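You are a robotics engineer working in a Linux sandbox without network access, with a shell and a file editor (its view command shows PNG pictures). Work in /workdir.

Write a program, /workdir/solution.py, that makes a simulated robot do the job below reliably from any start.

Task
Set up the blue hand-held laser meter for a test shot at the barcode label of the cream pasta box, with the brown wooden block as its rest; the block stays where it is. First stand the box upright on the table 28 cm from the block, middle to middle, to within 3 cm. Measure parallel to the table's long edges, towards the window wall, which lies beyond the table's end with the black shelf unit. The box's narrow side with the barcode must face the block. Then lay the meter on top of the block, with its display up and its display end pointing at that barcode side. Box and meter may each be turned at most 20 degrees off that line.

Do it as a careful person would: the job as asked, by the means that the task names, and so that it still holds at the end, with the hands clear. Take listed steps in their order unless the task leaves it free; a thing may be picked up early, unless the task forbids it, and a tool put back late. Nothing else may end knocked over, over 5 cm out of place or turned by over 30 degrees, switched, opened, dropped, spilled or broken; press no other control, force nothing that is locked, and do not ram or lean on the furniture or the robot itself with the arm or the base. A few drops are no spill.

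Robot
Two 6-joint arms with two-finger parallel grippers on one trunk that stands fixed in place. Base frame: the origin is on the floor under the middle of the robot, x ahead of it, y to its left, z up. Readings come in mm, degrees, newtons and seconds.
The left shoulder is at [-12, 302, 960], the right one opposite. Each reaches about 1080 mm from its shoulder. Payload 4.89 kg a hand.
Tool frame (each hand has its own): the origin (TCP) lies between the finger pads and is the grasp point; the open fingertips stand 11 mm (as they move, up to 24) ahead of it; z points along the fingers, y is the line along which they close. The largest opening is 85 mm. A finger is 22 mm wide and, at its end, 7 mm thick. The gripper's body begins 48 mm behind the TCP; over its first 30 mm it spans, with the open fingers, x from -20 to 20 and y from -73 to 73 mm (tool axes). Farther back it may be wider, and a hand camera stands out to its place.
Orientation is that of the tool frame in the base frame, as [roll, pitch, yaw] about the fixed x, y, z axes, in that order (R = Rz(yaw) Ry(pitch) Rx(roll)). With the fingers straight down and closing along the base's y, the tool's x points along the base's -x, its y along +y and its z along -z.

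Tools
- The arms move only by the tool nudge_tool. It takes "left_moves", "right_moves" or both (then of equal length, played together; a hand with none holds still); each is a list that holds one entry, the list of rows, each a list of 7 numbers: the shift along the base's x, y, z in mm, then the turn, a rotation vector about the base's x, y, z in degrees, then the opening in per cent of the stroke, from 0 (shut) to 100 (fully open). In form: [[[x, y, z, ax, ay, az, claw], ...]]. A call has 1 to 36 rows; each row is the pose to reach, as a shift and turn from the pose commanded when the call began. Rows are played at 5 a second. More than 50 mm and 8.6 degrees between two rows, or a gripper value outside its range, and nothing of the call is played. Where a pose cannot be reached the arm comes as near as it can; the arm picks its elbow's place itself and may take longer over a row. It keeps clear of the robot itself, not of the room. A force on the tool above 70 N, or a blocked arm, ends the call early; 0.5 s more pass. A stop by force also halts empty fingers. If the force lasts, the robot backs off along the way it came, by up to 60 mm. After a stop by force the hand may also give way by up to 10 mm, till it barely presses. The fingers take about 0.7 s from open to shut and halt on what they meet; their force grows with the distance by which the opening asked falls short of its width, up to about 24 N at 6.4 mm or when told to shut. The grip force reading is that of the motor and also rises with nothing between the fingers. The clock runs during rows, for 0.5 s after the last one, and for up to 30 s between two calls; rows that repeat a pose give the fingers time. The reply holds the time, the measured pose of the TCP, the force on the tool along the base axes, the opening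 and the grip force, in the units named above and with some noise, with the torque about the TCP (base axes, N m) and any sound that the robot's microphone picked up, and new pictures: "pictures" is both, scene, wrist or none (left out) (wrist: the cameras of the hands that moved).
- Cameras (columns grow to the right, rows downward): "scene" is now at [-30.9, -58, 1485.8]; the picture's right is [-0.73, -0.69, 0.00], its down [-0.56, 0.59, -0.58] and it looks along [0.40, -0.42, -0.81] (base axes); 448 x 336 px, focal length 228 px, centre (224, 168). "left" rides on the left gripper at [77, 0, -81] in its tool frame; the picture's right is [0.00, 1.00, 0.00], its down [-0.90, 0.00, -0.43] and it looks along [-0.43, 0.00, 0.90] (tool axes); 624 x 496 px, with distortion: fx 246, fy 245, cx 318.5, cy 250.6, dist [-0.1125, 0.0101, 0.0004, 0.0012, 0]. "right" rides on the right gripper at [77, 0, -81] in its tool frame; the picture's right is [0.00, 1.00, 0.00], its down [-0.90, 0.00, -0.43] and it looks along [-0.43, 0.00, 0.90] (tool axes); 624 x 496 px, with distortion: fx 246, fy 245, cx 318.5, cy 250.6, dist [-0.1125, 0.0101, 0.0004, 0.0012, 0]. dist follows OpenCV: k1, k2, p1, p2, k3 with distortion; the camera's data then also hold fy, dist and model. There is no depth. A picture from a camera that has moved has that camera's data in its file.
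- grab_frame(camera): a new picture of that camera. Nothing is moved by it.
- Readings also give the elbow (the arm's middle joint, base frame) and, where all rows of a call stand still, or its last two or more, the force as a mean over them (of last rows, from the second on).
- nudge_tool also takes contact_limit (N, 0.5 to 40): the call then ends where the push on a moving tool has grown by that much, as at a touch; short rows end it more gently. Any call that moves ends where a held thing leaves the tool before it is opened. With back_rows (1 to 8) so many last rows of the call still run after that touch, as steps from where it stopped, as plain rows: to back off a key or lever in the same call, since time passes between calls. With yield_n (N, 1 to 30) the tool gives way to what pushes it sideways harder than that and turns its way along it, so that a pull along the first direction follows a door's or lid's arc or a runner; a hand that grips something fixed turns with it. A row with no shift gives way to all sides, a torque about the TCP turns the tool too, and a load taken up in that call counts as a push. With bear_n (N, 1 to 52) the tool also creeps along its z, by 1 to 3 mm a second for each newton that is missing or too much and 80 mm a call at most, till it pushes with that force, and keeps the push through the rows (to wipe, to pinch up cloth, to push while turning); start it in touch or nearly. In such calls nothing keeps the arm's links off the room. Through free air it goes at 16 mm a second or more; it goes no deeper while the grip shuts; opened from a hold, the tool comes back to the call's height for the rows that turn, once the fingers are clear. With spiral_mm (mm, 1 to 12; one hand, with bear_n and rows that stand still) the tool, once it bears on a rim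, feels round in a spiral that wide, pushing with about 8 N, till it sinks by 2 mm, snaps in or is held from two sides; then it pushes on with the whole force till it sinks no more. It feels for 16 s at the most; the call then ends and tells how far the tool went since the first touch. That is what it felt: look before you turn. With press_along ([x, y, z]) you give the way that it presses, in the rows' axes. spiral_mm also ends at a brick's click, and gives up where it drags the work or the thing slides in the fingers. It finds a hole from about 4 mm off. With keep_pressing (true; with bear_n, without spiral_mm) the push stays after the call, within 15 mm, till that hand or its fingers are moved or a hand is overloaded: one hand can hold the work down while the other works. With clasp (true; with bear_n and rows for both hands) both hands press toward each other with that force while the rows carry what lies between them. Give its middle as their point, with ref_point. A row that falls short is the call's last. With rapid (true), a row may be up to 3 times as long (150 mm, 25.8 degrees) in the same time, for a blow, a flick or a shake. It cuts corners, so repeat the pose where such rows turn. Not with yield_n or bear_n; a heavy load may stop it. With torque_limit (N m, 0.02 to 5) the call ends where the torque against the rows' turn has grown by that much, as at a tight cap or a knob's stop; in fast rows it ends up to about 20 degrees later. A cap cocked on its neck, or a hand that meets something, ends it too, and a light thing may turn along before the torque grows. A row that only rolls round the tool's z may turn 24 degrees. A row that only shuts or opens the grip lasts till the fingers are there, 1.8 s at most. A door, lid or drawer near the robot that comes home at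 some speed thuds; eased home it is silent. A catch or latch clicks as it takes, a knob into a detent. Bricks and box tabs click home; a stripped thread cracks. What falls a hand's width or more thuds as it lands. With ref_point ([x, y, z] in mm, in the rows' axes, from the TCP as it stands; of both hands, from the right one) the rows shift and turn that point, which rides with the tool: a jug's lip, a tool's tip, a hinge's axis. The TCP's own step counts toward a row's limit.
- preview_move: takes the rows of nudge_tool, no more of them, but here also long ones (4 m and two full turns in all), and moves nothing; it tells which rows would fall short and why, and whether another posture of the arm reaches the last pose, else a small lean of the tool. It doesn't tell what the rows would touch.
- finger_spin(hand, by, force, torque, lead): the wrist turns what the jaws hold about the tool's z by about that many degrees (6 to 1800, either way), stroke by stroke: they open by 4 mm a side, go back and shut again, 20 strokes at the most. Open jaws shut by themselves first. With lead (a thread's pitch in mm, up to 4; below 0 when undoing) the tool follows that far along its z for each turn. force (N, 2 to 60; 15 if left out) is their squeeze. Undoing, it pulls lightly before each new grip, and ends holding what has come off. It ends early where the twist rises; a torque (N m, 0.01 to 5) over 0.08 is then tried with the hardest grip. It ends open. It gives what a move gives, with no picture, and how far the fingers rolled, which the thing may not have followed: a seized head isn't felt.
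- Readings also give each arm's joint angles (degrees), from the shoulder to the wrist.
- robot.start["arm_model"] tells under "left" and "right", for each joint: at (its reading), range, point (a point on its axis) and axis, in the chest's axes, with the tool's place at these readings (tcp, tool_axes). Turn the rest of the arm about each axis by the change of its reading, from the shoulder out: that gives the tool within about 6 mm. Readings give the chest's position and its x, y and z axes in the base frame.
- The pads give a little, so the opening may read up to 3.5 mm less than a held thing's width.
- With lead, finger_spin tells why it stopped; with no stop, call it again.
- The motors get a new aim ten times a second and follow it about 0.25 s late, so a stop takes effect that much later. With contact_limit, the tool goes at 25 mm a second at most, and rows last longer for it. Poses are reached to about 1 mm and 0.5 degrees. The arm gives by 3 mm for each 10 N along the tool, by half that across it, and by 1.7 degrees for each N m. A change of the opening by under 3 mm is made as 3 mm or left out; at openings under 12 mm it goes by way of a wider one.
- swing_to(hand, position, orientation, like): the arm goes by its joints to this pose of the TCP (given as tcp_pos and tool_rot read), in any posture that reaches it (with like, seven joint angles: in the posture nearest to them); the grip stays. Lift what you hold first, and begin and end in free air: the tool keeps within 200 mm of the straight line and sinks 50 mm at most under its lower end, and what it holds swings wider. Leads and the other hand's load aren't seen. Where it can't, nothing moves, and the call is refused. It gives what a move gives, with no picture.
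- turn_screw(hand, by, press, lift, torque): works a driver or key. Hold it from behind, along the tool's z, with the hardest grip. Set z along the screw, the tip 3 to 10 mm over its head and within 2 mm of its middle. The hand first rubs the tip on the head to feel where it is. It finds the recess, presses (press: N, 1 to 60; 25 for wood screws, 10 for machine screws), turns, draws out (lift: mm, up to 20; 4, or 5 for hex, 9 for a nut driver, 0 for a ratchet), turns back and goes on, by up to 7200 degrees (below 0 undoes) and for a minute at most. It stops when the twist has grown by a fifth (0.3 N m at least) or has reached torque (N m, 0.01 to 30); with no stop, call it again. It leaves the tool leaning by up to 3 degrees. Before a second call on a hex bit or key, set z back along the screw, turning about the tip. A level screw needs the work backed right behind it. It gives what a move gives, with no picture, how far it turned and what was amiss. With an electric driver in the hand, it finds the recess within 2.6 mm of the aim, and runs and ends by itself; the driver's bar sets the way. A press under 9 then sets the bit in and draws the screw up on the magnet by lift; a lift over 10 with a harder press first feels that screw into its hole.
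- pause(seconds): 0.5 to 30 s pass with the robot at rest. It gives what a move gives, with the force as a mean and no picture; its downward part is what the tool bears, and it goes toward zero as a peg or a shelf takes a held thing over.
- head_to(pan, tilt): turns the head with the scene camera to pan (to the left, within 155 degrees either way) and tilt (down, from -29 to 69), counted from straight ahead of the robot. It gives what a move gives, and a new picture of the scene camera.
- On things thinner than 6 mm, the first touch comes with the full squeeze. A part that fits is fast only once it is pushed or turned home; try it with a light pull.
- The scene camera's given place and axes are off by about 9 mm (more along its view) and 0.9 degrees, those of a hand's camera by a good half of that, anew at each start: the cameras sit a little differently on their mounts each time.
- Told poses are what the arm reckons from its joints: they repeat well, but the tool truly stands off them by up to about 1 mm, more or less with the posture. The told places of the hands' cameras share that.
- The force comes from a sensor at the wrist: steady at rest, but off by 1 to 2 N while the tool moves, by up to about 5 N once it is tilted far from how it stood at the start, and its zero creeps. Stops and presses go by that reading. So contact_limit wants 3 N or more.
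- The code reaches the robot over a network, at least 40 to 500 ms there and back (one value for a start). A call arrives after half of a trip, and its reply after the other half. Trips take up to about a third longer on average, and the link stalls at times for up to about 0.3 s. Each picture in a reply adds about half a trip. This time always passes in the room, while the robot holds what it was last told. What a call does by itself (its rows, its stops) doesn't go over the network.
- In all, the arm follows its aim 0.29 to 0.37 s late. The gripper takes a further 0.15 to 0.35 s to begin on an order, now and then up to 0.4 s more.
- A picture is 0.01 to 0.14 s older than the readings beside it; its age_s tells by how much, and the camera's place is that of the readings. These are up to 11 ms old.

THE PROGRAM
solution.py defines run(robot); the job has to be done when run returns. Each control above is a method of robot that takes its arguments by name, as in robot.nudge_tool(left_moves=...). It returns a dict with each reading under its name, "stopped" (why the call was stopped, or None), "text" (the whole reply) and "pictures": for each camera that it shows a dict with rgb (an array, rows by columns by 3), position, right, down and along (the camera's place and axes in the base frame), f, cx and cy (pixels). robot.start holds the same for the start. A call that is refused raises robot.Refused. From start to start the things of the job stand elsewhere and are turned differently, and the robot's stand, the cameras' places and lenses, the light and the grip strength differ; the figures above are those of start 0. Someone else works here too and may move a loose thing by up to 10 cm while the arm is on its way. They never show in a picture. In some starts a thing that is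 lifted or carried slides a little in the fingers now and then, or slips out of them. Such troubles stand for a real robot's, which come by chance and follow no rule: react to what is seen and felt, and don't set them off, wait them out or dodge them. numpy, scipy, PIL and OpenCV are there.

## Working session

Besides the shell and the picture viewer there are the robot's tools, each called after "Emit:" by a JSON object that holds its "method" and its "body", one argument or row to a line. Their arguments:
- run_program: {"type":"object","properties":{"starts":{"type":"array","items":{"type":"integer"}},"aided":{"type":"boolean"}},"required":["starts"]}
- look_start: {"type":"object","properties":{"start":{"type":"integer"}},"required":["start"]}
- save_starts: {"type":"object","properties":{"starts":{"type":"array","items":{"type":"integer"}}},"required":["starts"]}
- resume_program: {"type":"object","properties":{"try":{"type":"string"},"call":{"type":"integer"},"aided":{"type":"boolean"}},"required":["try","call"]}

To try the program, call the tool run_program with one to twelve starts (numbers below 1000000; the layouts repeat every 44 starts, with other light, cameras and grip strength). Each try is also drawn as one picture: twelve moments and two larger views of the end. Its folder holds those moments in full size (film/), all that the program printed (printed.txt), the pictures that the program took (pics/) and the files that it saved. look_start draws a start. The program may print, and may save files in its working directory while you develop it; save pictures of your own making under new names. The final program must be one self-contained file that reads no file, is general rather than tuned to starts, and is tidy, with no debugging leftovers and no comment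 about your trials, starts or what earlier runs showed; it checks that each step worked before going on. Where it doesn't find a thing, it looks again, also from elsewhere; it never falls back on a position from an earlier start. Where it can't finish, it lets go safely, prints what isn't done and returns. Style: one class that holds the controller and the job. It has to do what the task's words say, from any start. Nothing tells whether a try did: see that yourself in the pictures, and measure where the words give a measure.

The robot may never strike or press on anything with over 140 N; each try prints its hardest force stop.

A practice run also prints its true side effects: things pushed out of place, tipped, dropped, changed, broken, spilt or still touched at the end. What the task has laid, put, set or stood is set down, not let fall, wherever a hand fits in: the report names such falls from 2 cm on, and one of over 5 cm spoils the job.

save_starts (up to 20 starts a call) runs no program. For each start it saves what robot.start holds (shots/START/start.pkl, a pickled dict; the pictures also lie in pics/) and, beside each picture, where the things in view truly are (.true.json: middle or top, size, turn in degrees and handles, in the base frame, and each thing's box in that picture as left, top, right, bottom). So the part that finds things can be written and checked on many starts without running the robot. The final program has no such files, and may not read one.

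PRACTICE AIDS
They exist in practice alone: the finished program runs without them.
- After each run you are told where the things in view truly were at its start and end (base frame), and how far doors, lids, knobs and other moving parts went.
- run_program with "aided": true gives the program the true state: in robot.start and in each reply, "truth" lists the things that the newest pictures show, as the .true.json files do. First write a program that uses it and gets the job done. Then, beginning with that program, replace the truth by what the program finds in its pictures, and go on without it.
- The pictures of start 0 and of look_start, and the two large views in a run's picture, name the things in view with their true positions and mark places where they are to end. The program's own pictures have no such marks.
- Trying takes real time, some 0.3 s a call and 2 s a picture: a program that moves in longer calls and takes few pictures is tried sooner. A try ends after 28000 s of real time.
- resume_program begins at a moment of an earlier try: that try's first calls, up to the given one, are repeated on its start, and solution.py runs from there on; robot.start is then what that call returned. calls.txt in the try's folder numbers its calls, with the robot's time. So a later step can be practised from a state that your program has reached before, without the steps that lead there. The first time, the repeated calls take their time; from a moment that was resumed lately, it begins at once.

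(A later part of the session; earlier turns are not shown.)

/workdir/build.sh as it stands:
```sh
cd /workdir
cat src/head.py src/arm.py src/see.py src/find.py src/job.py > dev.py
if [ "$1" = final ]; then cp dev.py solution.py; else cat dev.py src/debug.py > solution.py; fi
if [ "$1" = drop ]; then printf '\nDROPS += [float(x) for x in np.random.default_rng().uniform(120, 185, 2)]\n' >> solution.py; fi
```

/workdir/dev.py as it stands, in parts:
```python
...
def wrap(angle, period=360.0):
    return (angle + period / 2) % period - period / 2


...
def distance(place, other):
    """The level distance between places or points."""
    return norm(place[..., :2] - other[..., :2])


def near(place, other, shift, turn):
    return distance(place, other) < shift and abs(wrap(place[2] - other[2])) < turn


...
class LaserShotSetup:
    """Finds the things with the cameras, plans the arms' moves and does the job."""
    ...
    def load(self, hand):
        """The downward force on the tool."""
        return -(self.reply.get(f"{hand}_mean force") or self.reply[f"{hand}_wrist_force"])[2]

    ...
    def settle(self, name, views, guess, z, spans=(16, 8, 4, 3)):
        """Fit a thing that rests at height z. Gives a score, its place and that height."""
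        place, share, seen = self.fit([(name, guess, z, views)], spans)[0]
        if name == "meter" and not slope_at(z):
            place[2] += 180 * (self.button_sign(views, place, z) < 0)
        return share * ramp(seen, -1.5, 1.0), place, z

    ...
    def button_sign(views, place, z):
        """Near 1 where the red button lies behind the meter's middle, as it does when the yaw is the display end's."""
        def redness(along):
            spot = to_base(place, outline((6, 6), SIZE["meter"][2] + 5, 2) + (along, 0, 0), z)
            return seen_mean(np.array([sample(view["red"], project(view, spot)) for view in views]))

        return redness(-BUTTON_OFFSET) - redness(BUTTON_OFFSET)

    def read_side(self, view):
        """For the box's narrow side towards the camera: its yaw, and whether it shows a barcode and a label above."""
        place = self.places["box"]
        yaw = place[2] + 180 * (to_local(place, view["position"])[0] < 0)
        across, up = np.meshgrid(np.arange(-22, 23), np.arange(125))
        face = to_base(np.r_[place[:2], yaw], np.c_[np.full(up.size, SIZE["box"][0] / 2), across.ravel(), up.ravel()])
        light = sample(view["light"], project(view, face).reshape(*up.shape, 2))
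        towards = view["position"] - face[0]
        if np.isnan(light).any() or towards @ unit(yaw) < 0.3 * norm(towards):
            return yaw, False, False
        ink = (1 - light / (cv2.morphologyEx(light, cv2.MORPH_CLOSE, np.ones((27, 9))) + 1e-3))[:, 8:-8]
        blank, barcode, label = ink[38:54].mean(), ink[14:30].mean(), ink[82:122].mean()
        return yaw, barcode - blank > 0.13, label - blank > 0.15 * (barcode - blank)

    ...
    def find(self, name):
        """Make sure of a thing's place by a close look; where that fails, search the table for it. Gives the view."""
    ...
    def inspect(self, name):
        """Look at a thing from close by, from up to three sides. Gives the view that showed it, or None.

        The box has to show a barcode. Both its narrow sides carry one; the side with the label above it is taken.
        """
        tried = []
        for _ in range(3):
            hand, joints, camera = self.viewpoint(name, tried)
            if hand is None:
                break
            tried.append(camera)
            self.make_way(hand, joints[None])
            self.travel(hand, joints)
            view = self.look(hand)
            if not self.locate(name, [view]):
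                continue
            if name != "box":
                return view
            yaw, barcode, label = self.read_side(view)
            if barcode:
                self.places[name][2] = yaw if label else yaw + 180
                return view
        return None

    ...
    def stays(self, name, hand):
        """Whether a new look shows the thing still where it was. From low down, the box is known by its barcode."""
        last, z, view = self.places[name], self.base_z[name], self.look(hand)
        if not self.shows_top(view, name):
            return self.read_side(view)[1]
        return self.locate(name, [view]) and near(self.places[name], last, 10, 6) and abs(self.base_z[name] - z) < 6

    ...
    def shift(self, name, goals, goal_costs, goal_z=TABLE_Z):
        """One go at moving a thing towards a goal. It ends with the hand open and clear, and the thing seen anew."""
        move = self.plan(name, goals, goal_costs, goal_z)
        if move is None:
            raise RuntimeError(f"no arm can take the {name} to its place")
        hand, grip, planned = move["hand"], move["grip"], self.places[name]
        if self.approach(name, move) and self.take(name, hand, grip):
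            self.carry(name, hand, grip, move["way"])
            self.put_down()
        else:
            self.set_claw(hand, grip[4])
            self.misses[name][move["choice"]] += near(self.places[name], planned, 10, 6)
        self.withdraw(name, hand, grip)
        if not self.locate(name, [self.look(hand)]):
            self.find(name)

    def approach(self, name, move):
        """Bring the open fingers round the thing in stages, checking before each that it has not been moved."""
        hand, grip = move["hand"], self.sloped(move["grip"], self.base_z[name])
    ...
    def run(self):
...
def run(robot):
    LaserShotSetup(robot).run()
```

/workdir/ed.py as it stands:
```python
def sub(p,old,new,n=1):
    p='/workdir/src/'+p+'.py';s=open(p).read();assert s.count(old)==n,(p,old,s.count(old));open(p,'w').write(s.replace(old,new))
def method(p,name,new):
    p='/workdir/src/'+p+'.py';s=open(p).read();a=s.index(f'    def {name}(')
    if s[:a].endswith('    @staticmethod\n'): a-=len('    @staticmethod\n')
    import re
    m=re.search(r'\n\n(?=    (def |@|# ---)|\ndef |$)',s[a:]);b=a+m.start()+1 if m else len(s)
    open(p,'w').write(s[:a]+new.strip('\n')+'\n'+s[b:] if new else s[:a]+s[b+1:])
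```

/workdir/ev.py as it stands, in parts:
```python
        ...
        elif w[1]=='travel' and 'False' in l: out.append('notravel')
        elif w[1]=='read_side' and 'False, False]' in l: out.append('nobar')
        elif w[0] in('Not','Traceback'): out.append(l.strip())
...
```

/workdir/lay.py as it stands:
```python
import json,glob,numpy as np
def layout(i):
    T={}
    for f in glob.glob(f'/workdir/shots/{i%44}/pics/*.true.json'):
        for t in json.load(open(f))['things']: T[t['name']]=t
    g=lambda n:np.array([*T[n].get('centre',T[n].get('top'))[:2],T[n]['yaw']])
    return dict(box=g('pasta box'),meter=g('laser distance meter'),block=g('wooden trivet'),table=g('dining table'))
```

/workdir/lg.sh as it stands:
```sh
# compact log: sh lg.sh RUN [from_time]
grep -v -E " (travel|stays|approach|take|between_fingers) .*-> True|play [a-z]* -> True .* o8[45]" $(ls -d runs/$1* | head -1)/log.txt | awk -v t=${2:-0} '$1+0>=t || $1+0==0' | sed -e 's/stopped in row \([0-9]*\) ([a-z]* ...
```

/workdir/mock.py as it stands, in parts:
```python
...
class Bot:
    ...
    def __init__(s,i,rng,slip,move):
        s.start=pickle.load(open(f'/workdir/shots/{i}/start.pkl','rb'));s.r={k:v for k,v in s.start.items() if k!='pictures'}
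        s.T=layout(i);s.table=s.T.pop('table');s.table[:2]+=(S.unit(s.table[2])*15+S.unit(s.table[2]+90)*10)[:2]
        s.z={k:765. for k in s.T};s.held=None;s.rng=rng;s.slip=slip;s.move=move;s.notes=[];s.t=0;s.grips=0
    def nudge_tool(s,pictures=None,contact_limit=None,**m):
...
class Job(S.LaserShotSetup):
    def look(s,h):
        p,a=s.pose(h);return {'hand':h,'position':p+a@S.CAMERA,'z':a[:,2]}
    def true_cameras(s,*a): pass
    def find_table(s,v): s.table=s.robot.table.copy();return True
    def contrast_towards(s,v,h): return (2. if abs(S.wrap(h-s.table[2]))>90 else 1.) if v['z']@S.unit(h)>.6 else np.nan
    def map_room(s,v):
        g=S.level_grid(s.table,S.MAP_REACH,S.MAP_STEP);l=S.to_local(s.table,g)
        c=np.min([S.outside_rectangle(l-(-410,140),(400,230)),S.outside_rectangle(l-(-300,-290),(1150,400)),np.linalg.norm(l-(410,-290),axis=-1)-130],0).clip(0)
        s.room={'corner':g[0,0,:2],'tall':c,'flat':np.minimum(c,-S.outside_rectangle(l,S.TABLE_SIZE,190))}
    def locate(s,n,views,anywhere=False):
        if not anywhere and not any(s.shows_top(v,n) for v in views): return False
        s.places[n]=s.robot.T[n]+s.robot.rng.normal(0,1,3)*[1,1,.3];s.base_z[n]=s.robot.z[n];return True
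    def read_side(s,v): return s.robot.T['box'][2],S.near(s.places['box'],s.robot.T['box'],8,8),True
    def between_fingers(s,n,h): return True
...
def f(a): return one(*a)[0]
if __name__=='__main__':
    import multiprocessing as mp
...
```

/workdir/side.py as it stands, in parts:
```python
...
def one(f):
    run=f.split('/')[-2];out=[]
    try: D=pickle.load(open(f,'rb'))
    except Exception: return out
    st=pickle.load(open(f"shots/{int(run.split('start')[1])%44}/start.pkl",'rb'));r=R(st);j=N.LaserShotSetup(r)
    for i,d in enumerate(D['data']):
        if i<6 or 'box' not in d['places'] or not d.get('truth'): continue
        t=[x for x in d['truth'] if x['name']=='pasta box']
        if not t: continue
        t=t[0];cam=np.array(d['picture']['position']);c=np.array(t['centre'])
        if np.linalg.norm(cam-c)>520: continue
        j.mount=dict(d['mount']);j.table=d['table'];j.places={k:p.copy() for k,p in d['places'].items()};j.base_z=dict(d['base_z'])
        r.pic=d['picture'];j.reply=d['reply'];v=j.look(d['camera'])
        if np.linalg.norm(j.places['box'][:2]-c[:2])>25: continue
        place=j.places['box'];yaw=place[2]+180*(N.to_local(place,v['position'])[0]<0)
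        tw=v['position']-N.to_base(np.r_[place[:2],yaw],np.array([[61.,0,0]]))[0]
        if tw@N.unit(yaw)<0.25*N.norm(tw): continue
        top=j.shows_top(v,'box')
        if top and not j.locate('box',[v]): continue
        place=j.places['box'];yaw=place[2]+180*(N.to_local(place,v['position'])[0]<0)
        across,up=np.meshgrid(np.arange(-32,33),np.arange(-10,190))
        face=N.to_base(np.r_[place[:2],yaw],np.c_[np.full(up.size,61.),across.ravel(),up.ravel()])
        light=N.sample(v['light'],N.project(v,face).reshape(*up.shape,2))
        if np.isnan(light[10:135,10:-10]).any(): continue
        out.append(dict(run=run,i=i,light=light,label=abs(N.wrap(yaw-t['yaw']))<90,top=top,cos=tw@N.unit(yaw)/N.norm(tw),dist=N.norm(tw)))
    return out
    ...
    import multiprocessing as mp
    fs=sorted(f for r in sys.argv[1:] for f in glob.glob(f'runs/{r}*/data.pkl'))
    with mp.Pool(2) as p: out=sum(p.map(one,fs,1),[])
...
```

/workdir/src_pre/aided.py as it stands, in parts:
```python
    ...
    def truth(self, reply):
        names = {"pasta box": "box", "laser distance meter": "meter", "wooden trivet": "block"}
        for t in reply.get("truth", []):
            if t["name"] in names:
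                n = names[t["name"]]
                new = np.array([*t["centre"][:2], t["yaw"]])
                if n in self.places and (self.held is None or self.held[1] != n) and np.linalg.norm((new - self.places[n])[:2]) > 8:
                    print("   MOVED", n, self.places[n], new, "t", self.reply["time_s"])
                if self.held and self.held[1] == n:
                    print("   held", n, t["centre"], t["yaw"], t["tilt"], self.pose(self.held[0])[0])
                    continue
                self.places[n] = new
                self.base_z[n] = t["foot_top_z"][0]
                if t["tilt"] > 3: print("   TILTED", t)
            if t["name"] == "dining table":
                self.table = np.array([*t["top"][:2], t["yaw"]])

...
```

View /workdir/v/p.png

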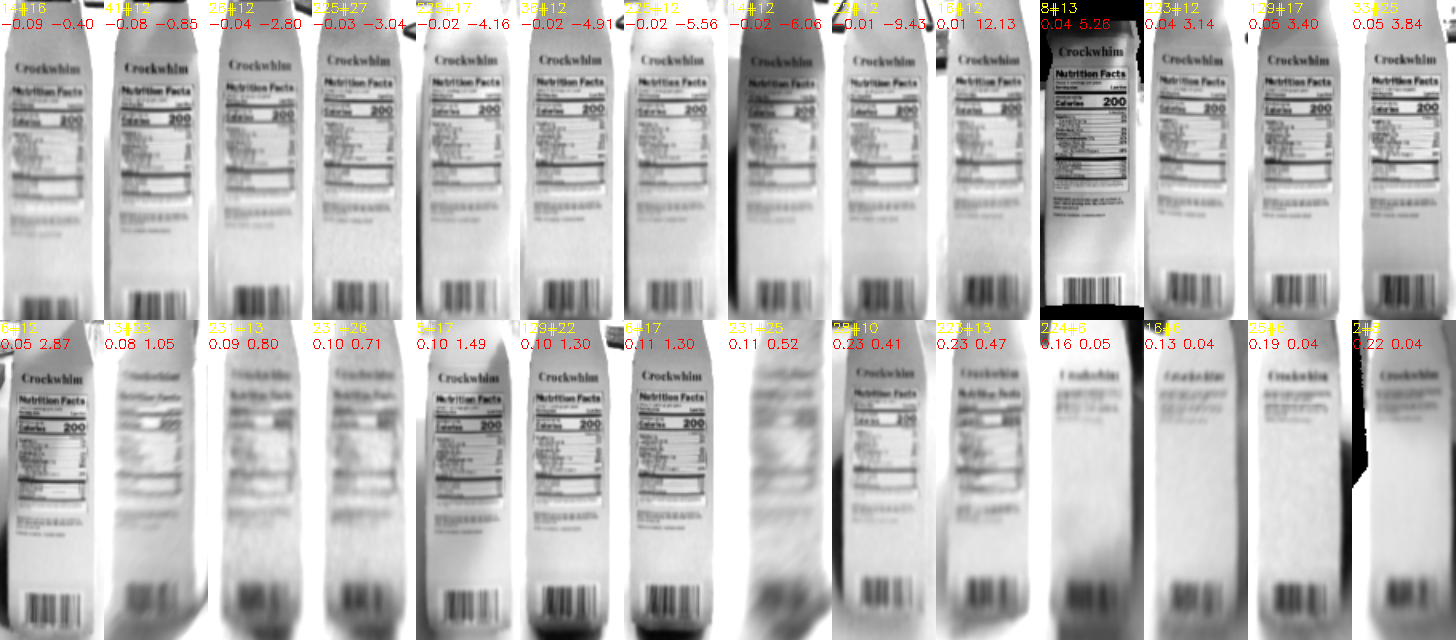

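```bash
cd /workdir && python3 - <<'E'
from ed import *
sub('find','''        """For the box's narrow side towards the camera: its yaw, and whether it shows a barcode and a label above."""''','''        """For the box's narrow side towards the camera: its yaw, and the ink where barcode and label would be."""''')
sub('find','return yaw, False, False','return yaw, 0.0, 0.0')
sub('find','''        blank, barcode, label = ink[38:54].mean(), ink[14:30].mean(), ink[82:122].mean()
        return yaw, barcode - blank > 0.13, label - blank > 0.15 * (barcode - blank)''','''        blank = ink[38:54].mean()
        return yaw, ink[14:30].mean() - blank, ink[82:122].mean() - blank''')
sub('job','''            if barcode:
                self.places[name][2] = yaw if label else yaw + 180''','''            if barcode > 0.05:
                self.places[name][2] = yaw if label > 0.12 * barcode else yaw + 180''')
sub('job','return self.read_side(view)[1]','return self.read_side(view)[1] > 0.13')
s=open('mock.py').read().replace("S.near(s.places['box'],s.robot.T['box'],8,8),True","0.3*S.near(s.places['box'],s.robot.T['box'],8,8),.15");open('mock.py','w').write(s)
s=open('ev.py').read().replace("elif w[1]=='read_side' and 'False, False]' in l:","elif w[1]=='read_side' and ('False,' in l or 'True' not in l and float(w[4][:-1])<.1):");open('ev.py','w').write(s)
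E
sh build.sh; cat > marg.py <<'E'
"""margins of the vision thresholds on recorded runs, optionally with worse pictures"""
import pickle,sys,glob,numpy as np,cv2,dev as N
class R:
    Refused=Exception
    def __init__(s,start): s.start=start
    def grab_frame(s,camera): return {'pictures':{camera:s.pic}}
NAMES={'box':'pasta box','block':'wooden trivet','meter':'laser distance meter'}
class J(N.LaserShotSetup):
    def plausible(s,name,views,place,z):
        ok=super().plausible(name,views,place,z);return ok
def one(a):
    f,bad=a;run=f.split('/')[-2];out=[];rng=np.random.default_rng(sum(map(ord,run)))
    D=pickle.load(open(f,'rb'));st=pickle.load(open(f"shots/{int(run.split('start')[1])%44}/start.pkl",'rb'));r=R(st);j=N.LaserShotSetup(r)
    gain={h:np.exp(rng.uniform(-.2,.2)+rng.uniform(-.06,.06,3)) for h in N.HANDS}
    def view(i):
        d=D['data'][i];p=dict(d['picture'])
        if bad: p['rgb']=np.clip(cv2.GaussianBlur(p['rgb'].astype(np.float32),(0,0),.8)*gain[d['camera']]+rng.normal(0,3,p['rgb'].shape),0,255).astype(np.uint8)
        r.pic=p;j.reply=d['reply'];return j.look(d['camera'])
    V=[view(i) for i in range(4)];ok=j.find_table(V)
    if not ok: return [(run,0,'table',0)]
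    out.append((run,0,'table',j.true_cameras(V)));out.append((run,0,'tableyaw',-abs(N.wrap(j.table[2],45))))
    if D['data'][4]['table'] is not None:
        V+=[view(4),view(5)];lw=j.table[2]%180
        out.append((run,4,'window',j.contrast_towards(V[5],lw-180)-j.contrast_towards(V[4],lw)))
    for n in N.SIZE: j.locate(n,V,anywhere=True)
    j.true_cameras(V);mount=dict(j.mount);j.window_heading=0;j.map_room(V)
    out.append((run,5,'found',len(j.places)))
    L=open(f.replace('data.pkl','log.txt')).read().splitlines()
    for k,l in enumerate(L):
        w=l.split()
        if len(w)>5 and w[1]=='locate' and w[4]=='True' and int(w[5][1:])>5:
            i=int(w[5][1:]);n=w[2];d=D['data'][i];t=[x for x in d['truth'] or [] if x['name']==NAMES[n]]
            if not t or n not in d['places']: continue
            j.places={k:p.copy() for k,p in d['places'].items()};j.base_z=dict(d['base_z']);v=view(i)
            if not j.locate(n,[v]): out.append((run,i,'score'+n,0));continue
            p,z=j.places[n],j.base_z[n];out.append((run,i,'score'+n,j.settle(n,[v],p.copy(),z,(4,3))[0]))
            out.append((run,i,'err'+n,-N.distance(p,np.array(t[0]['centre']))))
            if n=='meter': out.append((run,i,'button',j.button_sign([v],p,z)));out.append((run,i,'yawmeter',-abs(N.wrap(p[2]-t[0]['yaw']))))
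            if n=='box' and k+1<len(L) and 'read_side' in L[k+1]:
                y,b,lab=j.read_side(v);good=abs(N.wrap(y-t[0]['yaw']))<90
                out.append((run,i,'barcode',b));out.append((run,i,'label+' if good else 'label-',(1 if good else -1)*lab/max(b,1e-3)))
    return out
if __name__=='__main__':
    import multiprocessing as mp
    fs=sorted(f for r in sys.argv[2:] for f in glob.glob(f'runs/{r}*/data.pkl'))
    with mp.Pool(2) as p: out=sum(p.map(one,[(f,int(sys.argv[1])) for f in fs],1),[])
    pickle.dump(out,open(f'v/marg{sys.argv[1]}.pkl','wb'))
    for k in sorted({o[2] for o in out}):
        T=sorted([o for o in out if o[2]==k],key=lambda o:np.nan_to_num(o[3],nan=-9))
        print(k,len(T),np.nanpercentile([o[3] for o in T],[1,5,50]).round(2),' '.join(f"{o[0].replace('_start',':')}#{o[1]}={o[3]:.2f}" for o in T[:4]))
E
(OMP_NUM_THREADS=1 python3 marg.py 0 016 017 018 019 020 021; echo; OMP_NUM_THREADS=1 python3 marg.py 1 016 017 018 019 020 021) 2>&1 | tail -40
```

```text
Still running in the background as job /tmp/bash_jobs.1000/6e3f5d1c6077 (pid 5905).
```

```bash
cat /tmp/bash_jobs.1000/6e3f5d1c6077/stdout
```

```text
barcode 203 [0.11 0.13 0.21] 021:231#13=0.09 021:231#26=0.10 021:231#25=0.11 021:225#28=0.12
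button 488 [0.75 0.94 1.  ] 016:12#17=0.38 016:12#16=0.45 017:19#17=0.60 017:22#27=0.62
errblock 165 [-3.78 -2.69 -1.39] 017:20#18=-4.16 016:12#14=-3.81 016:12#25=-3.77 017:25#7=-3.71
errbox 400 [-5.51 -4.04 -1.6 ] 021:230#31=-7.67 017:20#17=-7.47 016:7#6=-6.10 017:20#32=-6.01
errmeter 488 [-5.24 -3.32 -1.36] 016:12#17=-5.96 016:12#16=-5.61 016:1#27=-5.42 017:20#25=-5.36
found 55 [2.54 3.   3.  ] 021:220#5=2.00 016:1#5=3.00 016:12#5=3.00 016:3#5=3.00
label+ 183 [0.34 0.36 0.53] 017:20#6=0.32 017:15#6=0.34 019:42#13=0.34 021:225#29=0.34
label- 20 [-0.05 -0.04 -0.02] 021:224#6=-0.05 017:16#6=-0.04 017:25#6=-0.04 016:1#8=-0.03
scoreblock 165 [0.9  0.91 1.  ] 017:16#22=0.90 017:23#29=0.90 018:31#21=0.90 021:231#29=0.90
scorebox 400 [0.8  0.88 0.99] 017:18#18=0.70 021:231#27=0.77 021:231#16=0.77 017:20#32=0.77
scoremeter 488 [0.86 0.94 1.  ] 016:7#27=0.65 017:19#17=0.75 016:12#19=0.79 019:40#17=0.82
table 55 [0.67 0.69 0.78] 021:224#0=0.66 017:20#0=0.67 016:1#0=0.67 016:4#0=0.69
tableyaw 55 [-0.55 -0.5  -0.29] 021:225#0=-0.58 021:223#0=-0.53 018:32#0=-0.52 020:41#0=-0.49
window 54 [1.06 1.22 1.76] 017:21#4=1.03 020:85#4=1.08 021:227#4=1.19 021:230#4=1.24
yawmeter 488 [-0.95 -0.69 -0.28] 018:36#22=-2.91 017:18#27=-1.60 018:36#23=-1.55 019:43#25=-1.10

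barcode 203 [0.08 0.11 0.18] 021:231#13=0.08 017:18#17=0.08 021:231#26=0.08 021:225#28=0.09
button 488 [0.75 0.93 1.  ] 016:12#17=0.38 016:12#16=0.46 017:19#17=0.59 017:22#27=0.62
errblock 165 [-4.09 -2.86 -1.42] 017:20#18=-4.18 016:12#14=-4.11 016:12#25=-4.08 017:25#7=-3.74
errbox 400 [-5.72 -4.22 -1.67] 017:20#17=-7.39 021:230#31=-7.22 016:7#6=-6.32 017:20#32=-6.27
errmeter 488 [-5.25 -3.43 -1.38] 016:12#17=-5.94 016:1#27=-5.61 016:12#16=-5.51 016:1#25=-5.44
found 55 [2.54 3.   3.  ] 021:220#5=2.00 016:1#5=3.00 016:12#5=3.00 016:3#5=3.00
label+ 183 [0.28 0.31 0.48] 020:41#13=0.27 018:29#21=0.27 019:43#6=0.28 019:40#6=0.28
label- 20 [-0.07 -0.04 -0.03] 021:224#6=-0.07 016:1#8=-0.04 017:25#6=-0.04 017:16#6=-0.04
scoreblock 165 [0.9  0.91 1.  ] 021:228#22=0.90 017:16#22=0.90 017:23#29=0.90 018:31#21=0.90
scorebox 400 [0.77 0.86 0.98] 017:18#18=0.68 021:229#6=0.72 021:231#27=0.77 021:231#16=0.77
scoremeter 488 [0.84 0.93 1.  ] 016:7#27=0.62 017:19#17=0.75 019:40#17=0.77 016:12#19=0.78
table 55 [0.67 0.68 0.77] 021:224#0=0.67 016:1#0=0.67 019:41#0=0.67 016:4#0=0.68
tableyaw 55 [-0.6  -0.55 -0.28] 019:41#0=-0.64 021:223#0=-0.57 021:225#0=-0.57 018:32#0=-0.54
window 54 [1.05 1.16 1.73] 017:21#4=1.01 020:85#4=1.09 021:227#4=1.11 017:23#4=1.19
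yawmeter 488 [-1.02 -0.73 -0.29] 018:36#22=-2.36 017:18#27=-1.86 018:36#23=-1.53 016:1#17=-1.25
```

```bash
cd /workdir && for r in 015 016 017 018 019 020 021; do python3 ev.py $r | python3 -c "
import sys,re
L=sys.stdin.read().splitlines();b=m=runs=0
for l in L:
    P=l.split('|')[1:];bs=sum(p[0]=='B' and 'moved' not in p and (not re.search(r' t\d',p) or bool(re.search(r' t9[45]\d',p))) for p in P);ms=l.count('out@');b+=bs;m+=ms;runs+=bs+ms>0
print('$r',len(L),'runs; with slips',runs,'box slips',b,'meter outs',m)"; done; sed -n 28,42p runs/021_start227/calls.txt; grep -n "set_claw" runs/021_start227/log.txt | head -3; cp solution.py v/keep.py; cat > solution.py <<'E'
def run(robot):
    for mm in (46, 0, 46, 40, 0):
        r = robot.nudge_tool(right_moves=[[[0, 0, 0, 0, 0, 0, mm / .85]] * 8], pictures="none")
        print(mm, r["right_opening"], r["right_gripper_force"])
E
```

```text
015 12 runs; with slips 7 box slips 12 meter outs 10
016 5 runs; with slips 5 box slips 0 meter outs 7
017 12 runs; with slips 6 box slips 5 meter outs 11
018 12 runs; with slips 4 box slips 7 meter outs 2
019 8 runs; with slips 2 box slips 3 meter outs 2
020 6 runs; with slips 5 box slips 9 meter outs 5
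021 12 runs; with slips 5 box slips 13 meter outs 8
28 61.0 s nudge_tool
29 63.5 s nudge_tool
30 65.7 s nudge_tool
31 65.8 s grab_frame
32 68.2 s nudge_tool
33 68.3 s grab_frame
34 70.5 s nudge_tool
35 70.6 s grab_frame
36 74.7 s nudge_tool
37 74.8 s grab_frame
38 77.4 s nudge_tool
39 78.5 s nudge_tool
40 82.7 s nudge_tool
41 86.8 s nudge_tool
42 89.2 s nudge_tool
48:  60.0 set_claw right -> None  [408.8, -662.9, 926.4] F[-0.4, 0.8, 1.4] o55.2 g30.5 [0.0s]
51:  63.5 set_claw right -> None  [409.0, -662.8, 943.3] F[-0.1, 0.2, 0.3] o84.7 g0.0 [0.0s]
65:  77.4 set_claw right -> None  [408.0, -662.9, 926.2] F[0.3, -1.2, 1.9] o55.2 g31.3 [0.0s]
```

Emit:
{"method": "resume_program", "body": {
  "try": "021_start227",
  "call": 38
}}

```text
start 227: the program ran to its end; ended at 89 s after 5 calls; force stops 0; side effects: pasta box is still touched; picture: runs/022_start227/film.png
truly, at the start (base frame, mm): pasta box middle [409.0, -663.0, 860.0], turned -160.0 degrees; dining table top [750.0, -720.0, 765.0], turned 90.0 degrees; laser distance meter middle [322.0, -178.0, 778.0], turned -114.0 degrees; wooden trivet middle [642.0, -398.0, 782.0], turned 90.0 degrees; distance meter clear button middle [337.0, -143.0, 794.0], slid to -0.0 (shut 0.0, open 3.0); distance meter measure button middle [327.0, -167.0, 794.0], slid to -0.0 (shut 0.0, open 3.0)
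truly, at the end (base frame, mm): pasta box middle [408.0, -663.0, 860.0], turned -160.0 degrees; dining table top [750.0, -720.0, 765.0], turned 90.0 degrees; laser distance meter middle [322.0, -178.0, 778.0], turned -114.0 degrees; wooden trivet middle [642.0, -398.0, 782.0], turned 90.0 degrees; vegetable oil bottle middle [600.0, -986.0, 905.0], turned 101.0 degrees
truly, parts that move: distance meter clear button slides from 0 (shut) to 3 (open) mm: -0 at the start, -0 to -0 on the way, -0 at the end; distance meter measure button slides from 0 (shut) to 3 (open) mm: -0 at the start, -0 to -0 on the way, -0 at the end
46 55.2 31.8
0 55.2 31.6
46 55.2 31.5
40 55.2 31.3
0 55.2 31.5
```

```bash
cd /workdir && python3 - <<'E'
from ed import *
sub('job','label > 0.12 * barcode','label > 0.14 * barcode')
sub('job','''        if not self.locate(name, [self.look(hand)]):
            self.find(name)
''','''        if not self.locate(name, [self.look(hand)]):
            if name == "meter":
                self.find("block")  # where the meter can rest depends on it
            self.find(name)
''')
E
sh build.sh && OMP_NUM_THREADS=1 python3 mock.py 2 0.05 meter 0 8 13 18 27
```

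```text
0 ok t143 g3 d2 cpu5 movedm side slipm83
8 ok t152 g2 d3 cpu2 movedm end
13 ok t154 g2 d2 cpu2 movedm end
18 ok t134 g3 d2 cpu11 slipb128 slipb117 movedm side
27 ok t125 g2 d1 cpu2 movedm end
side 2 ok 5 max t 154
```

Emit:
{"method": "run_program", "body": {
  "starts": [320,321,322,323,324,325,326,327,328,329,330,331],
  "aided": true
}}

```text
start 320: the program ran to its end; ended at 161 s after 67 calls; force stops 0; side effects: none; picture: runs/023_start320/film.png
truly, at the start (base frame, mm): pasta box middle [799.0, -358.0, 860.0], turned -115.0 degrees; dining table top [1075.0, -14.0, 765.0], turned 135.0 degrees; laser distance meter middle [397.0, 18.0, 778.0], turned -144.0 degrees; wooden trivet middle [513.0, 240.0, 782.0], turned 135.0 degrees; distance meter clear button middle [428.0, 40.0, 794.0], slid to -0.0 (shut 0.0, open 3.0); distance meter measure button middle [407.0, 25.0, 794.0], slid to -0.0 (shut 0.0, open 3.0); blue-rimmed plate middle [963.0, 467.0, 805.0], turned 133.0 degrees; blue-rimmed plate middle [962.0, 466.0, 799.0], turned 135.0 degrees; blue-rimmed plate middle [962.0, 467.0, 792.0], turned 135.0 degrees; blue-rimmed plate middle [965.0, 468.0, 786.0], turned 135.0 degrees; blue-rimmed plate middle [965.0, 468.0, 780.0], turned 134.0 degrees
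truly, at the end (base frame, mm): pasta box middle [711.0, 42.0, 860.0], turned 135.0 degrees; dining table top [1075.0, -14.0, 765.0], turned 135.0 degrees; laser distance meter middle [511.0, 238.0, 813.0], turned -44.0 degrees; wooden trivet middle [513.0, 240.0, 782.0], turned 135.0 degrees; distance meter clear button middle [483.0, 265.0, 829.0], slid to -0.0 (shut 0.0, open 3.0); distance meter measure button middle [502.0, 247.0, 829.0], slid to -0.0 (shut 0.0, open 3.0)
truly, parts that move: distance meter clear button slides from 0 (shut) to 3 (open) mm: -0 at the start, -0 to -0 on the way, -0 at the end; distance meter measure button slides from 0 (shut) to 3 (open) mm: -0 at the start, -0 to -0 on the way, -0 at the end
['Done: the box stands in line with the block, and the meter lies on the block, aimed at the barcode.'] t 160.6 plans 2 pics 23

start 321: the program ran to its end; ended at 220 s after 104 calls; force stops 0; side effects: none; picture: runs/023_start321/film.png
truly, at the start (base frame, mm): pasta box middle [406.0, -131.0, 860.0], turned -160.0 degrees; dining table top [700.0, -220.0, 765.0], turned 90.0 degrees; laser distance meter middle [343.0, 289.0, 778.0], turned -170.0 degrees; wooden trivet middle [534.0, -18.0, 782.0], turned 90.0 degrees; vegetable oil bottle middle [550.0, -486.0, 905.0], turned 101.0 degrees; wine glass middle [788.0, -467.0, 852.0], turned 93.0 degrees; distance meter clear button middle [380.0, 296.0, 794.0], slid to -0.0 (shut 0.0, open 3.0); tumbler middle [855.0, -340.0, 813.0], turned 96.0 degrees; tumbler middle [861.0, -249.0, 813.0], turned 96.0 degrees; distance meter measure button middle [355.0, 291.0, 794.0], slid to -0.0 (shut 0.0, open 3.0); elderflower bottle middle [550.0, -574.0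, 918.0], turned 109.0 degrees; tumbler middle [858.0, -156.0, 813.0], turned 92.0 degrees; wine glass middle [872.0, -467.0, 852.0], turned 94.0 degrees; wine glass middle [788.0, -549.0, 852.0], turned 92.0 degrees; tumbler middle [861.0, -60.0, 813.0], turned 91.0 degrees; tumbler middle [950.0, -245.0, 813.0], turned 84.0 degrees
truly, at the end (base frame, mm): pasta box middle [534.0, -298.0, 860.0], turned 90.0 degrees; dining table top [700.0, -220.0, 765.0], turned 90.0 degrees; laser distance meter middle [532.0, -19.0, 813.0], turned -90.0 degrees; wooden trivet middle [534.0, -18.0, 782.0], turned 90.0 degrees; lid middle [550.0, -486.0, 1036.0], turned 101.0 degrees; lid middle [550.0, -574.0, 1060.0], turned 109.0 degrees; vegetable oil bottle middle [550.0, -486.0, 905.0], turned 101.0 degrees
truly, parts that move: distance meter clear button slides from 0 (shut) to 3 (open) mm: -0 at the start, -0 to -0 on the way, -0 at the end; distance meter measure button slides from 0 (shut) to 3 (open) mm: -0 at the start, -0 to -0 on the way, -0 at the end
['Done: the box stands in line with the block, and the meter lies on the block, aimed at the barcode.'] t 220.0 plans 5 pics 35

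start 322: the program ran to its end; ended at 175 s after 67 calls; force stops 0; side effects: none; picture: runs/023_start322/film.png
truly, at the start (base frame, mm): pasta box middle [615.0, -66.0, 860.0], turned -115.0 degrees; dining table top [1075.0, -14.0, 765.0], turned 135.0 degrees; laser distance meter middle [469.0, 132.0, 778.0], turned -108.0 degrees; wooden trivet middle [824.0, 269.0, 782.0], turned 135.0 degrees; distance meter clear button middle [481.0, 168.0, 794.0], slid to -0.0 (shut 0.0, open 3.0); distance meter measure button middle [473.0, 144.0, 794.0], slid to -0.0 (shut 0.0, open 3.0)
truly, at the end (base frame, mm): pasta box middle [1021.0, 72.0, 860.0], turned 139.0 degrees; dining table top [1075.0, -14.0, 765.0], turned 135.0 degrees; laser distance meter middle [823.0, 269.0, 813.0], turned -46.0 degrees; wooden trivet middle [824.0, 269.0, 782.0], turned 135.0 degrees
truly, parts that move: distance meter clear button slides from 0 (shut) to 3 (open) mm: -0 at the start, -0 to -0 on the way, -0 at the end; distance meter measure button slides from 0 (shut) to 3 (open) mm: -0 at the start, -0 to -0 on the way, -0 at the end
['Done: the box stands in line with the block, and the meter lies on the block, aimed at the barcode.'] t 174.7 plans 2 pics 24

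start 323: the program ran to its end; ended at 175 s after 76 calls; force stops 0; side effects: none; picture: runs/023_start323/film.png
truly, at the start (base frame, mm): pasta box middle [699.0, -136.0, 860.0], turned -115.0 degrees; dining table top [1075.0, -14.0, 765.0], turned 135.0 degrees; laser distance meter middle [595.0, 7.0, 778.0], turned 148.0 degrees; wooden trivet middle [697.0, 214.0, 782.0], turned 135.0 degrees; distance meter measure button middle [606.0, 1.0, 794.0], slid to -0.0 (shut 0.0, open 3.0); distance meter clear button middle [628.0, -13.0, 794.0], slid to -0.0 (shut 0.0, open 3.0)
truly, at the end (base frame, mm): pasta box middle [893.0, 16.0, 860.0], turned 135.0 degrees; dining table top [1075.0, -14.0, 765.0], turned 135.0 degrees; laser distance meter middle [697.0, 213.0, 813.0], turned -45.0 degrees; wooden trivet middle [697.0, 214.0, 782.0], turned 135.0 degrees
truly, parts that move: distance meter measure button slides from 0 (shut) to 3 (open) mm: -0 at the start, -0 to -0 on the way, -0 at the end; distance meter clear button slides from 0 (shut) to 3 (open) mm: -0 at the start, -0 to -0 on the way, -0 at the end
['Done: the box stands in line with the block, and the meter lies on the block, aimed at the barcode.'] t 175.0 plans 3 pics 27

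start 324: the program ran to its end; ended at 134 s after 64 calls; force stops 0; side effects: none; picture: runs/023_start324/film.png
truly, at the start (base frame, mm): pasta box middle [771.0, -325.0, 860.0], turned -115.0 degrees; dining table top [1075.0, -14.0, 765.0], turned 135.0 degrees; laser distance meter middle [705.0, 115.0, 778.0], turned -147.0 degrees; wooden trivet middle [812.0, -51.0, 782.0], turned 135.0 degrees; distance meter measure button middle [715.0, 122.0, 794.0], slid to -0.0 (shut 0.0, open 3.0); distance meter clear button middle [737.0, 136.0, 794.0], slid to -0.0 (shut 0.0, open 3.0)
truly, at the end (base frame, mm): pasta box middle [1008.0, -248.0, 860.0], turned 135.0 degrees; dining table top [1075.0, -14.0, 765.0], turned 135.0 degrees; laser distance meter middle [811.0, -51.0, 813.0], turned -45.0 degrees; wooden trivet middle [812.0, -51.0, 782.0], turned 135.0 degrees
truly, parts that move: distance meter measure button slides from 0 (shut) to 3 (open) mm: -0 at the start, -0 to -0 on the way, -0 at the end; distance meter clear button slides from 0 (shut) to 3 (open) mm: -0 at the start, -0 to -0 on the way, -0 at the end
['Done: the box stands in line with the block, and the meter lies on the block, aimed at the barcode.'] t 133.9 plans 2 pics 24

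start 325: the program ran to its end; ended at 183 s after 84 calls; force stops 0; side effects: none; picture: runs/023_start325/film.png
truly, at the start (base frame, mm): pasta box middle [676.0, -161.0, 860.0], turned -115.0 degrees; dining table top [1075.0, -14.0, 765.0], turned 135.0 degrees; laser distance meter middle [547.0, 14.0, 778.0], turned -127.0 degrees; wooden trivet middle [717.0, 189.0, 782.0], turned 135.0 degrees; distance meter clear button middle [570.0, 45.0, 794.0], slid to -0.0 (shut 0.0, open 3.0); distance meter measure button middle [554.0, 24.0, 794.0], slid to -0.0 (shut 0.0, open 3.0)
truly, at the end (base frame, mm): pasta box middle [913.0, -7.0, 860.0], turned 135.0 degrees; dining table top [1075.0, -14.0, 765.0], turned 135.0 degrees; laser distance meter middle [716.0, 190.0, 813.0], turned -45.0 degrees; wooden trivet middle [717.0, 189.0, 782.0], turned 135.0 degrees
truly, parts that move: distance meter clear button slides from 0 (shut) to 3 (open) mm: -0 at the start, -0 to -0 on the way, -0 at the end; distance meter measure button slides from 0 (shut) to 3 (open) mm: -0 at the start, -0 to -0 on the way, -0 at the end
['Done: the box stands in line with the block, and the meter lies on the block, aimed at the barcode.'] t 183.2 plans 4 pics 31

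start 326: the program ran to its end; ended at 144 s after 63 calls; force stops 0; side effects: none; picture: runs/023_start326/film.png
truly, at the start (base frame, mm): pasta box middle [456.0, 74.0, 860.0], turned -115.0 degrees; dining table top [1075.0, -14.0, 765.0], turned 135.0 degrees; laser distance meter middle [397.0, 334.0, 778.0], turned -49.0 degrees; wooden trivet middle [444.0, 412.0, 782.0], turned 135.0 degrees; distance meter clear button middle [373.0, 362.0, 794.0], slid to -0.0 (shut 0.0, open 3.0); distance meter measure button middle [390.0, 343.0, 794.0], slid to -0.0 (shut 0.0, open 3.0)
truly, at the end (base frame, mm): pasta box middle [640.0, 209.0, 860.0], turned 135.0 degrees; dining table top [1075.0, -14.0, 765.0], turned 135.0 degrees; laser distance meter middle [443.0, 413.0, 813.0], turned -46.0 degrees; wooden trivet middle [444.0, 412.0, 782.0], turned 135.0 degrees; distance meter measure button middle [434.0, 421.0, 829.0], slid to -0.0 (shut 0.0, open 3.0); distance meter clear button middle [416.0, 440.0, 829.0], slid to -0.0 (shut 0.0, open 3.0)
truly, parts that move: distance meter clear button slides from 0 (shut) to 3 (open) mm: -0 at the start, -0 to -0 on the way, -0 at the end; distance meter measure button slides from 0 (shut) to 3 (open) mm: -0 at the start, -0 to -0 on the way, -0 at the end
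['Done: the box stands in line with the block, and the meter lies on the block, aimed at the barcode.'] t 143.6 plans 2 pics 23

start 327: the program ran to its end; ended at 156 s after 70 calls; force stops 0; side effects: none; picture: runs/023_start327/film.png
truly, at the start (base frame, mm): pasta box middle [846.0, 44.0, 860.0], turned -115.0 degrees; dining table top [1075.0, -14.0, 765.0], turned 135.0 degrees; laser distance meter middle [431.0, 152.0, 778.0], turned 22.0 degrees; wooden trivet middle [765.0, 233.0, 782.0], turned 135.0 degrees; blue-rimmed plate middle [963.0, 467.0, 805.0], turned 133.0 degrees; blue-rimmed plate middle [962.0, 466.0, 799.0], turned 135.0 degrees; blue-rimmed plate middle [962.0, 467.0, 792.0], turned 135.0 degrees
truly, at the end (base frame, mm): pasta box middle [953.0, 35.0, 860.0], turned 140.0 degrees; dining table top [1075.0, -14.0, 765.0], turned 135.0 degrees; laser distance meter middle [765.0, 232.0, 813.0], turned -48.0 degrees; wooden trivet middle [765.0, 233.0, 782.0], turned 135.0 degrees
truly, parts that move: distance meter measure button slides from 0 (shut) to 3 (open) mm: -0 at the start, -0 to -0 on the way, -0 at the end; distance meter clear button slides from 0 (shut) to 3 (open) mm: -0 at the start, -0 to -0 on the way, -0 at the end
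['Done: the box stands in line with the block, and the meter lies on the block, aimed at the barcode.'] t 155.4 plans 3 pics 26

start 328: the program ran to its end; ended at 191 s after 89 calls; force stops 0; side effects: none; picture: runs/023_start328/film.png
truly, at the start (base frame, mm): pasta box middle [325.0, 56.0, 860.0], turned -160.0 degrees; dining table top [700.0, -420.0, 765.0], turned 90.0 degrees; laser distance meter middle [476.0, 100.0, 778.0], turned -109.0 degrees; wooden trivet middle [751.0, 162.0, 782.0], turned 90.0 degrees; distance meter clear button middle [488.0, 136.0, 794.0], slid to -0.0 (shut 0.0, open 3.0); distance meter measure button middle [480.0, 111.0, 794.0], slid to -0.0 (shut 0.0, open 3.0); tumbler middle [861.0, -260.0, 813.0], turned 91.0 degrees; tumbler middle [858.0, -356.0, 813.0], turned 92.0 degrees; tumbler middle [861.0, -449.0, 813.0], turned 96.0 degrees; tumbler middle [948.0, -262.0, 813.0], turned 90.0 degrees
truly, at the end (base frame, mm): pasta box middle [751.0, -116.0, 860.0], turned 89.0 degrees; dining table top [700.0, -420.0, 765.0], turned 90.0 degrees; laser distance meter middle [751.0, 163.0, 813.0], turned -90.0 degrees; wooden trivet middle [751.0, 162.0, 782.0], turned 90.0 degrees
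truly, parts that move: distance meter clear button slides from 0 (shut) to 3 (open) mm: -0 at the start, -0 to -0 on the way, -0 at the end; distance meter measure button slides from 0 (shut) to 3 (open) mm: -0 at the start, -0 to -0 on the way, -0 at the end
['Done: the box stands in line with the block, and the meter lies on the block, aimed at the barcode.'] t 190.6 plans 4 pics 31

start 329: the program ran to its end; ended at 155 s after 62 calls; force stops 0; side effects: none; picture: runs/023_start329/film.png
truly, at the start (base frame, mm): pasta box middle [417.0, -558.0, 860.0], turned -160.0 degrees; dining table top [750.0, -720.0, 765.0], turned 90.0 degrees; laser distance meter middle [571.0, -207.0, 778.0], turned -174.0 degrees; wooden trivet middle [760.0, -381.0, 782.0], turned 90.0 degrees; distance meter measure button middle [583.0, -206.0, 794.0], slid to -0.0 (shut 0.0, open 3.0); distance meter clear button middle [609.0, -203.0, 794.0], slid to -0.0 (shut 0.0, open 3.0)
truly, at the end (base frame, mm): pasta box middle [759.0, -660.0, 860.0], turned 90.0 degrees; dining table top [750.0, -720.0, 765.0], turned 90.0 degrees; laser distance meter middle [759.0, -380.0, 813.0], turned -90.0 degrees; wooden trivet middle [760.0, -381.0, 782.0], turned 90.0 degrees
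truly, parts that move: distance meter measure button slides from 0 (shut) to 3 (open) mm: -0 at the start, -0 to -0 on the way, -0 at the end; distance meter clear button slides from 0 (shut) to 3 (open) mm: -0 at the start, -0 to -0 on the way, -0 at the end
['Done: the box stands in line with the block, and the meter lies on the block, aimed at the barcode.'] t 155.1 plans 2 pics 23

start 330: the program ran to its end; ended at 159 s after 66 calls; force stops 0; side effects: none; picture: runs/023_start330/film.png
truly, at the start (base frame, mm): pasta box middle [926.0, -321.0, 860.0], turned -115.0 degrees; dining table top [1075.0, -14.0, 765.0], turned 135.0 degrees; laser distance meter middle [653.0, -71.0, 778.0], turned -128.0 degrees; wooden trivet middle [752.0, 61.0, 782.0], turned 135.0 degrees; distance meter clear button middle [676.0, -41.0, 794.0], slid to -0.0 (shut 0.0, open 3.0); distance meter measure button middle [661.0, -61.0, 794.0], slid to -0.0 (shut 0.0, open 3.0)
truly, at the end (base frame, mm): pasta box middle [943.0, -132.0, 860.0], turned 135.0 degrees; dining table top [1075.0, -14.0, 765.0], turned 135.0 degrees; laser distance meter middle [753.0, 59.0, 813.0], turned -45.0 degrees; wooden trivet middle [752.0, 61.0, 782.0], turned 135.0 degrees
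truly, parts that move: distance meter clear button slides from 0 (shut) to 3 (open) mm: -0 at the start, -0 to -0 on the way, -0 at the end; distance meter measure button slides from 0 (shut) to 3 (open) mm: -0 at the start, -0 to -0 on the way, -0 at the end
['Done: the box stands in line with the block, and the meter lies on the block, aimed at the barcode.'] t 158.8 plans 2 pics 24

start 331: the program ran to its end; ended at 205 s after 91 calls; force stops 0; side effects: none; picture: runs/023_start331/film.png
truly, at the start (base frame, mm): pasta box middle [440.0, -732.0, 860.0], turned -160.0 degrees; dining table top [750.0, -720.0, 765.0], turned 90.0 degrees; laser distance meter middle [299.0, -283.0, 778.0], turned 174.0 degrees; wooden trivet middle [516.0, -299.0, 782.0], turned 90.0 degrees; distance meter clear button middle [337.0, -287.0, 794.0], slid to -0.0 (shut 0.0, open 3.0); distance meter measure button middle [311.0, -284.0, 794.0], slid to -0.0 (shut 0.0, open 3.0)
truly, at the end (base frame, mm): pasta box middle [515.0, -577.0, 860.0], turned 90.0 degrees; dining table top [750.0, -720.0, 765.0], turned 90.0 degrees; laser distance meter middle [517.0, -296.0, 813.0], turned -91.0 degrees; wooden trivet middle [516.0, -299.0, 782.0], turned 90.0 degrees; distance meter measure button middle [517.0, -284.0, 829.0], slid to -0.0 (shut 0.0, open 3.0); distance meter clear button middle [517.0, -258.0, 829.0], slid to -0.0 (shut 0.0, open 3.0)
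truly, parts that move: distance meter clear button slides from 0 (shut) to 3 (open) mm: -0 at the start, -0 to -0 on the way, -0 at the end; distance meter measure button slides from 0 (shut) to 3 (open) mm: -0 at the start, -0 to -0 on the way, -0 at the end
['Done: the box stands in line with the block, and the meter lies on the block, aimed at the barcode.'] t 204.7 plans 4 pics 31
```

```bash
cd /workdir && python3 ev.py 023; for s in 321 327 331; do echo == $s; sh lg.sh 023_start$s 60 | grep -E "False|plan|locate meter" | cut -c1-175 | tail -12; done
```

```text
023_start320 |Br0 t926 |Ml0 t827
023_start321 |Br0 |Br0 t945 |Bl0 t926 |Mr0 out@165.8 |Mr0 t832
023_start322 |Bl45 t929 nobo#12 |Ml0 t827
023_start323 |Bl10 |Bl10 t938 |Mr0 t827
023_start324 |Br35 t929 nobo#12 |Mr0 t827
023_start325 |Br55 t942 nobo#12 |Bl20 t934 |Ml0 moved |Ml0 t827
023_start326 |Bl0 t927 |Ml-12 t829
023_start327 |Bl20 t934 |Ml0 moved |Ml0 t827
023_start328 |Br0 t946 |Br0 |Br0 t927 |Ml0 t827
023_start329 |Br0 t926 |Mr0 t827
023_start330 |Br35 nobo#12 |Ml0 t827
023_start331 |Br0 t945 t945 |Br0 t944 |Br0 t926 |Ml12 t834
== 321
 140.5 locate meter -> True #23 [342.5, 288.1, 190.6] 765.0
 140.5 plan meter -> {'hand': 'right', 'grip': [0.0, 0.0, 0.0, 27.0, 85.0, 0.0], 'cost': 1.91, 'choice': [1, 0]} 
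 152.7 locate meter -> True #24 [343.5, 290.3, 190.4] 765.0
 155.1 locate meter -> True #25 [343.3, 290.1, 190.3] 765.0
 165.8 play right -> False stopped in row 17 (right hand): the held thing left the tool; the commanded pose is now the measured [389.6, 260.2, 824.4] F[0.3, -0.2, -0.6] o38.1 
 170.2 locate meter -> True #27 [378.4, 269.5, -220.6] 765.0
 170.2 plan meter -> {'hand': 'right', 'grip': [0.0, 0.0, 0.0, 27.0, 85.0, 0.0], 'cost': 1.23, 'choice': [1, 0]} 
 175.1 locate meter -> True #28 [378.7, 269.6, -220.5] 765.0
 177.5 locate meter -> True #29 [378.5, 270.0, -220.7] 765.0
 202.3 play right -> False TOUCH9  [533.1, -18.5, 831.6] F[0.0, 0.1, 0.4] o48.0 g20.0
 206.7 locate meter -> True #31 [532.0, -19.4, -89.7] 800.0
 215.2 locate meter -> True #34 [531.3, -18.9, -89.9] 800.0
== 327
 102.6 plan meter -> {'hand': 'left', 'grip': [0.0, 0.0, 0.0, 27.0, 85.0, 0.0], 'cost': 0.72, 'choice': [0, 0]} 
 106.4 locate meter -> True #16 [429.5, 151.1, 22.0] 765.0
 109.1 locate meter -> True #17 [511.2, 176.3, 22.2] 765.0
 109.1 stays meter left -> False 
 109.1 approach meter -> False 
 113.6 locate meter -> True #18 [510.6, 176.2, 22.4] 765.0
 113.6 plan meter -> {'hand': 'left', 'grip': [0.0, 0.0, 0.0, 27.0, 85.0, 0.0], 'cost': 0.62, 'choice': [0, 0]} 
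 116.4 locate meter -> True #19 [508.6, 175.3, 22.5] 765.0
 119.3 locate meter -> True #20 [509.0, 175.6, 22.5] 765.0
 136.1 play left -> False TOUCH10  [764.3, 231.2, 826.9] F[1.0, -1.6, 1.1] o47.9 g36.3
 140.8 locate meter -> True #22 [764.5, 229.8, -48.4] 800.0
 150.6 locate meter -> True #25 [763.1, 230.4, -48.3] 800.0
== 331
  73.7 play right -> False TOUCH3  [485.0, -642.9, 944.7] F[0.3, -0.4, -5.5] o55.1 g19.2
  78.8 plan box -> {'hand': 'right', 'grip': [180.0, 0.0, 0.0, 161.0, 85.0, 0.0], 'cost': 0.16, 'choice': [1, 1]} 
  98.8 play right -> False TOUCH4  [502.9, -608.1, 944.1] F[0.1, -0.3, 0.1] o56.5 g0.0
 103.9 plan box -> {'hand': 'right', 'grip': [180.0, 0.0, 0.0, 161.0, 85.0, 0.0], 'cost': 0.14, 'choice': [1, 1]} 
 123.4 play right -> False TOUCH7  [515.3, -579.6, 926.5] F[0.6, 0.2, -4.2] o55.1 g18.6
 139.6 locate meter -> True #23 [300.0, -283.5, 174.3] 765.0
 139.6 plan meter -> {'hand': 'left', 'grip': [0.0, 12.0, 0.0, 28.0, 85.0, 0.6], 'cost': 2.95, 'choice': [0, 2]} 
 155.2 locate meter -> True #24 [295.7, -284.8, 174.2] 765.0
 158.3 locate meter -> True #25 [295.2, -284.6, 173.8] 765.0
 177.8 play left -> False TOUCH9 p [516.3, -300.5, 833.8] F[0.4, -0.4, -1.9] o47.9 g20.5
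 182.4 locate meter -> True #27 [516.3, -303.8, 268.7] 800.0
 200.9 locate meter -> True #30 [517.7, -297.9, 269.2] 800.0
```

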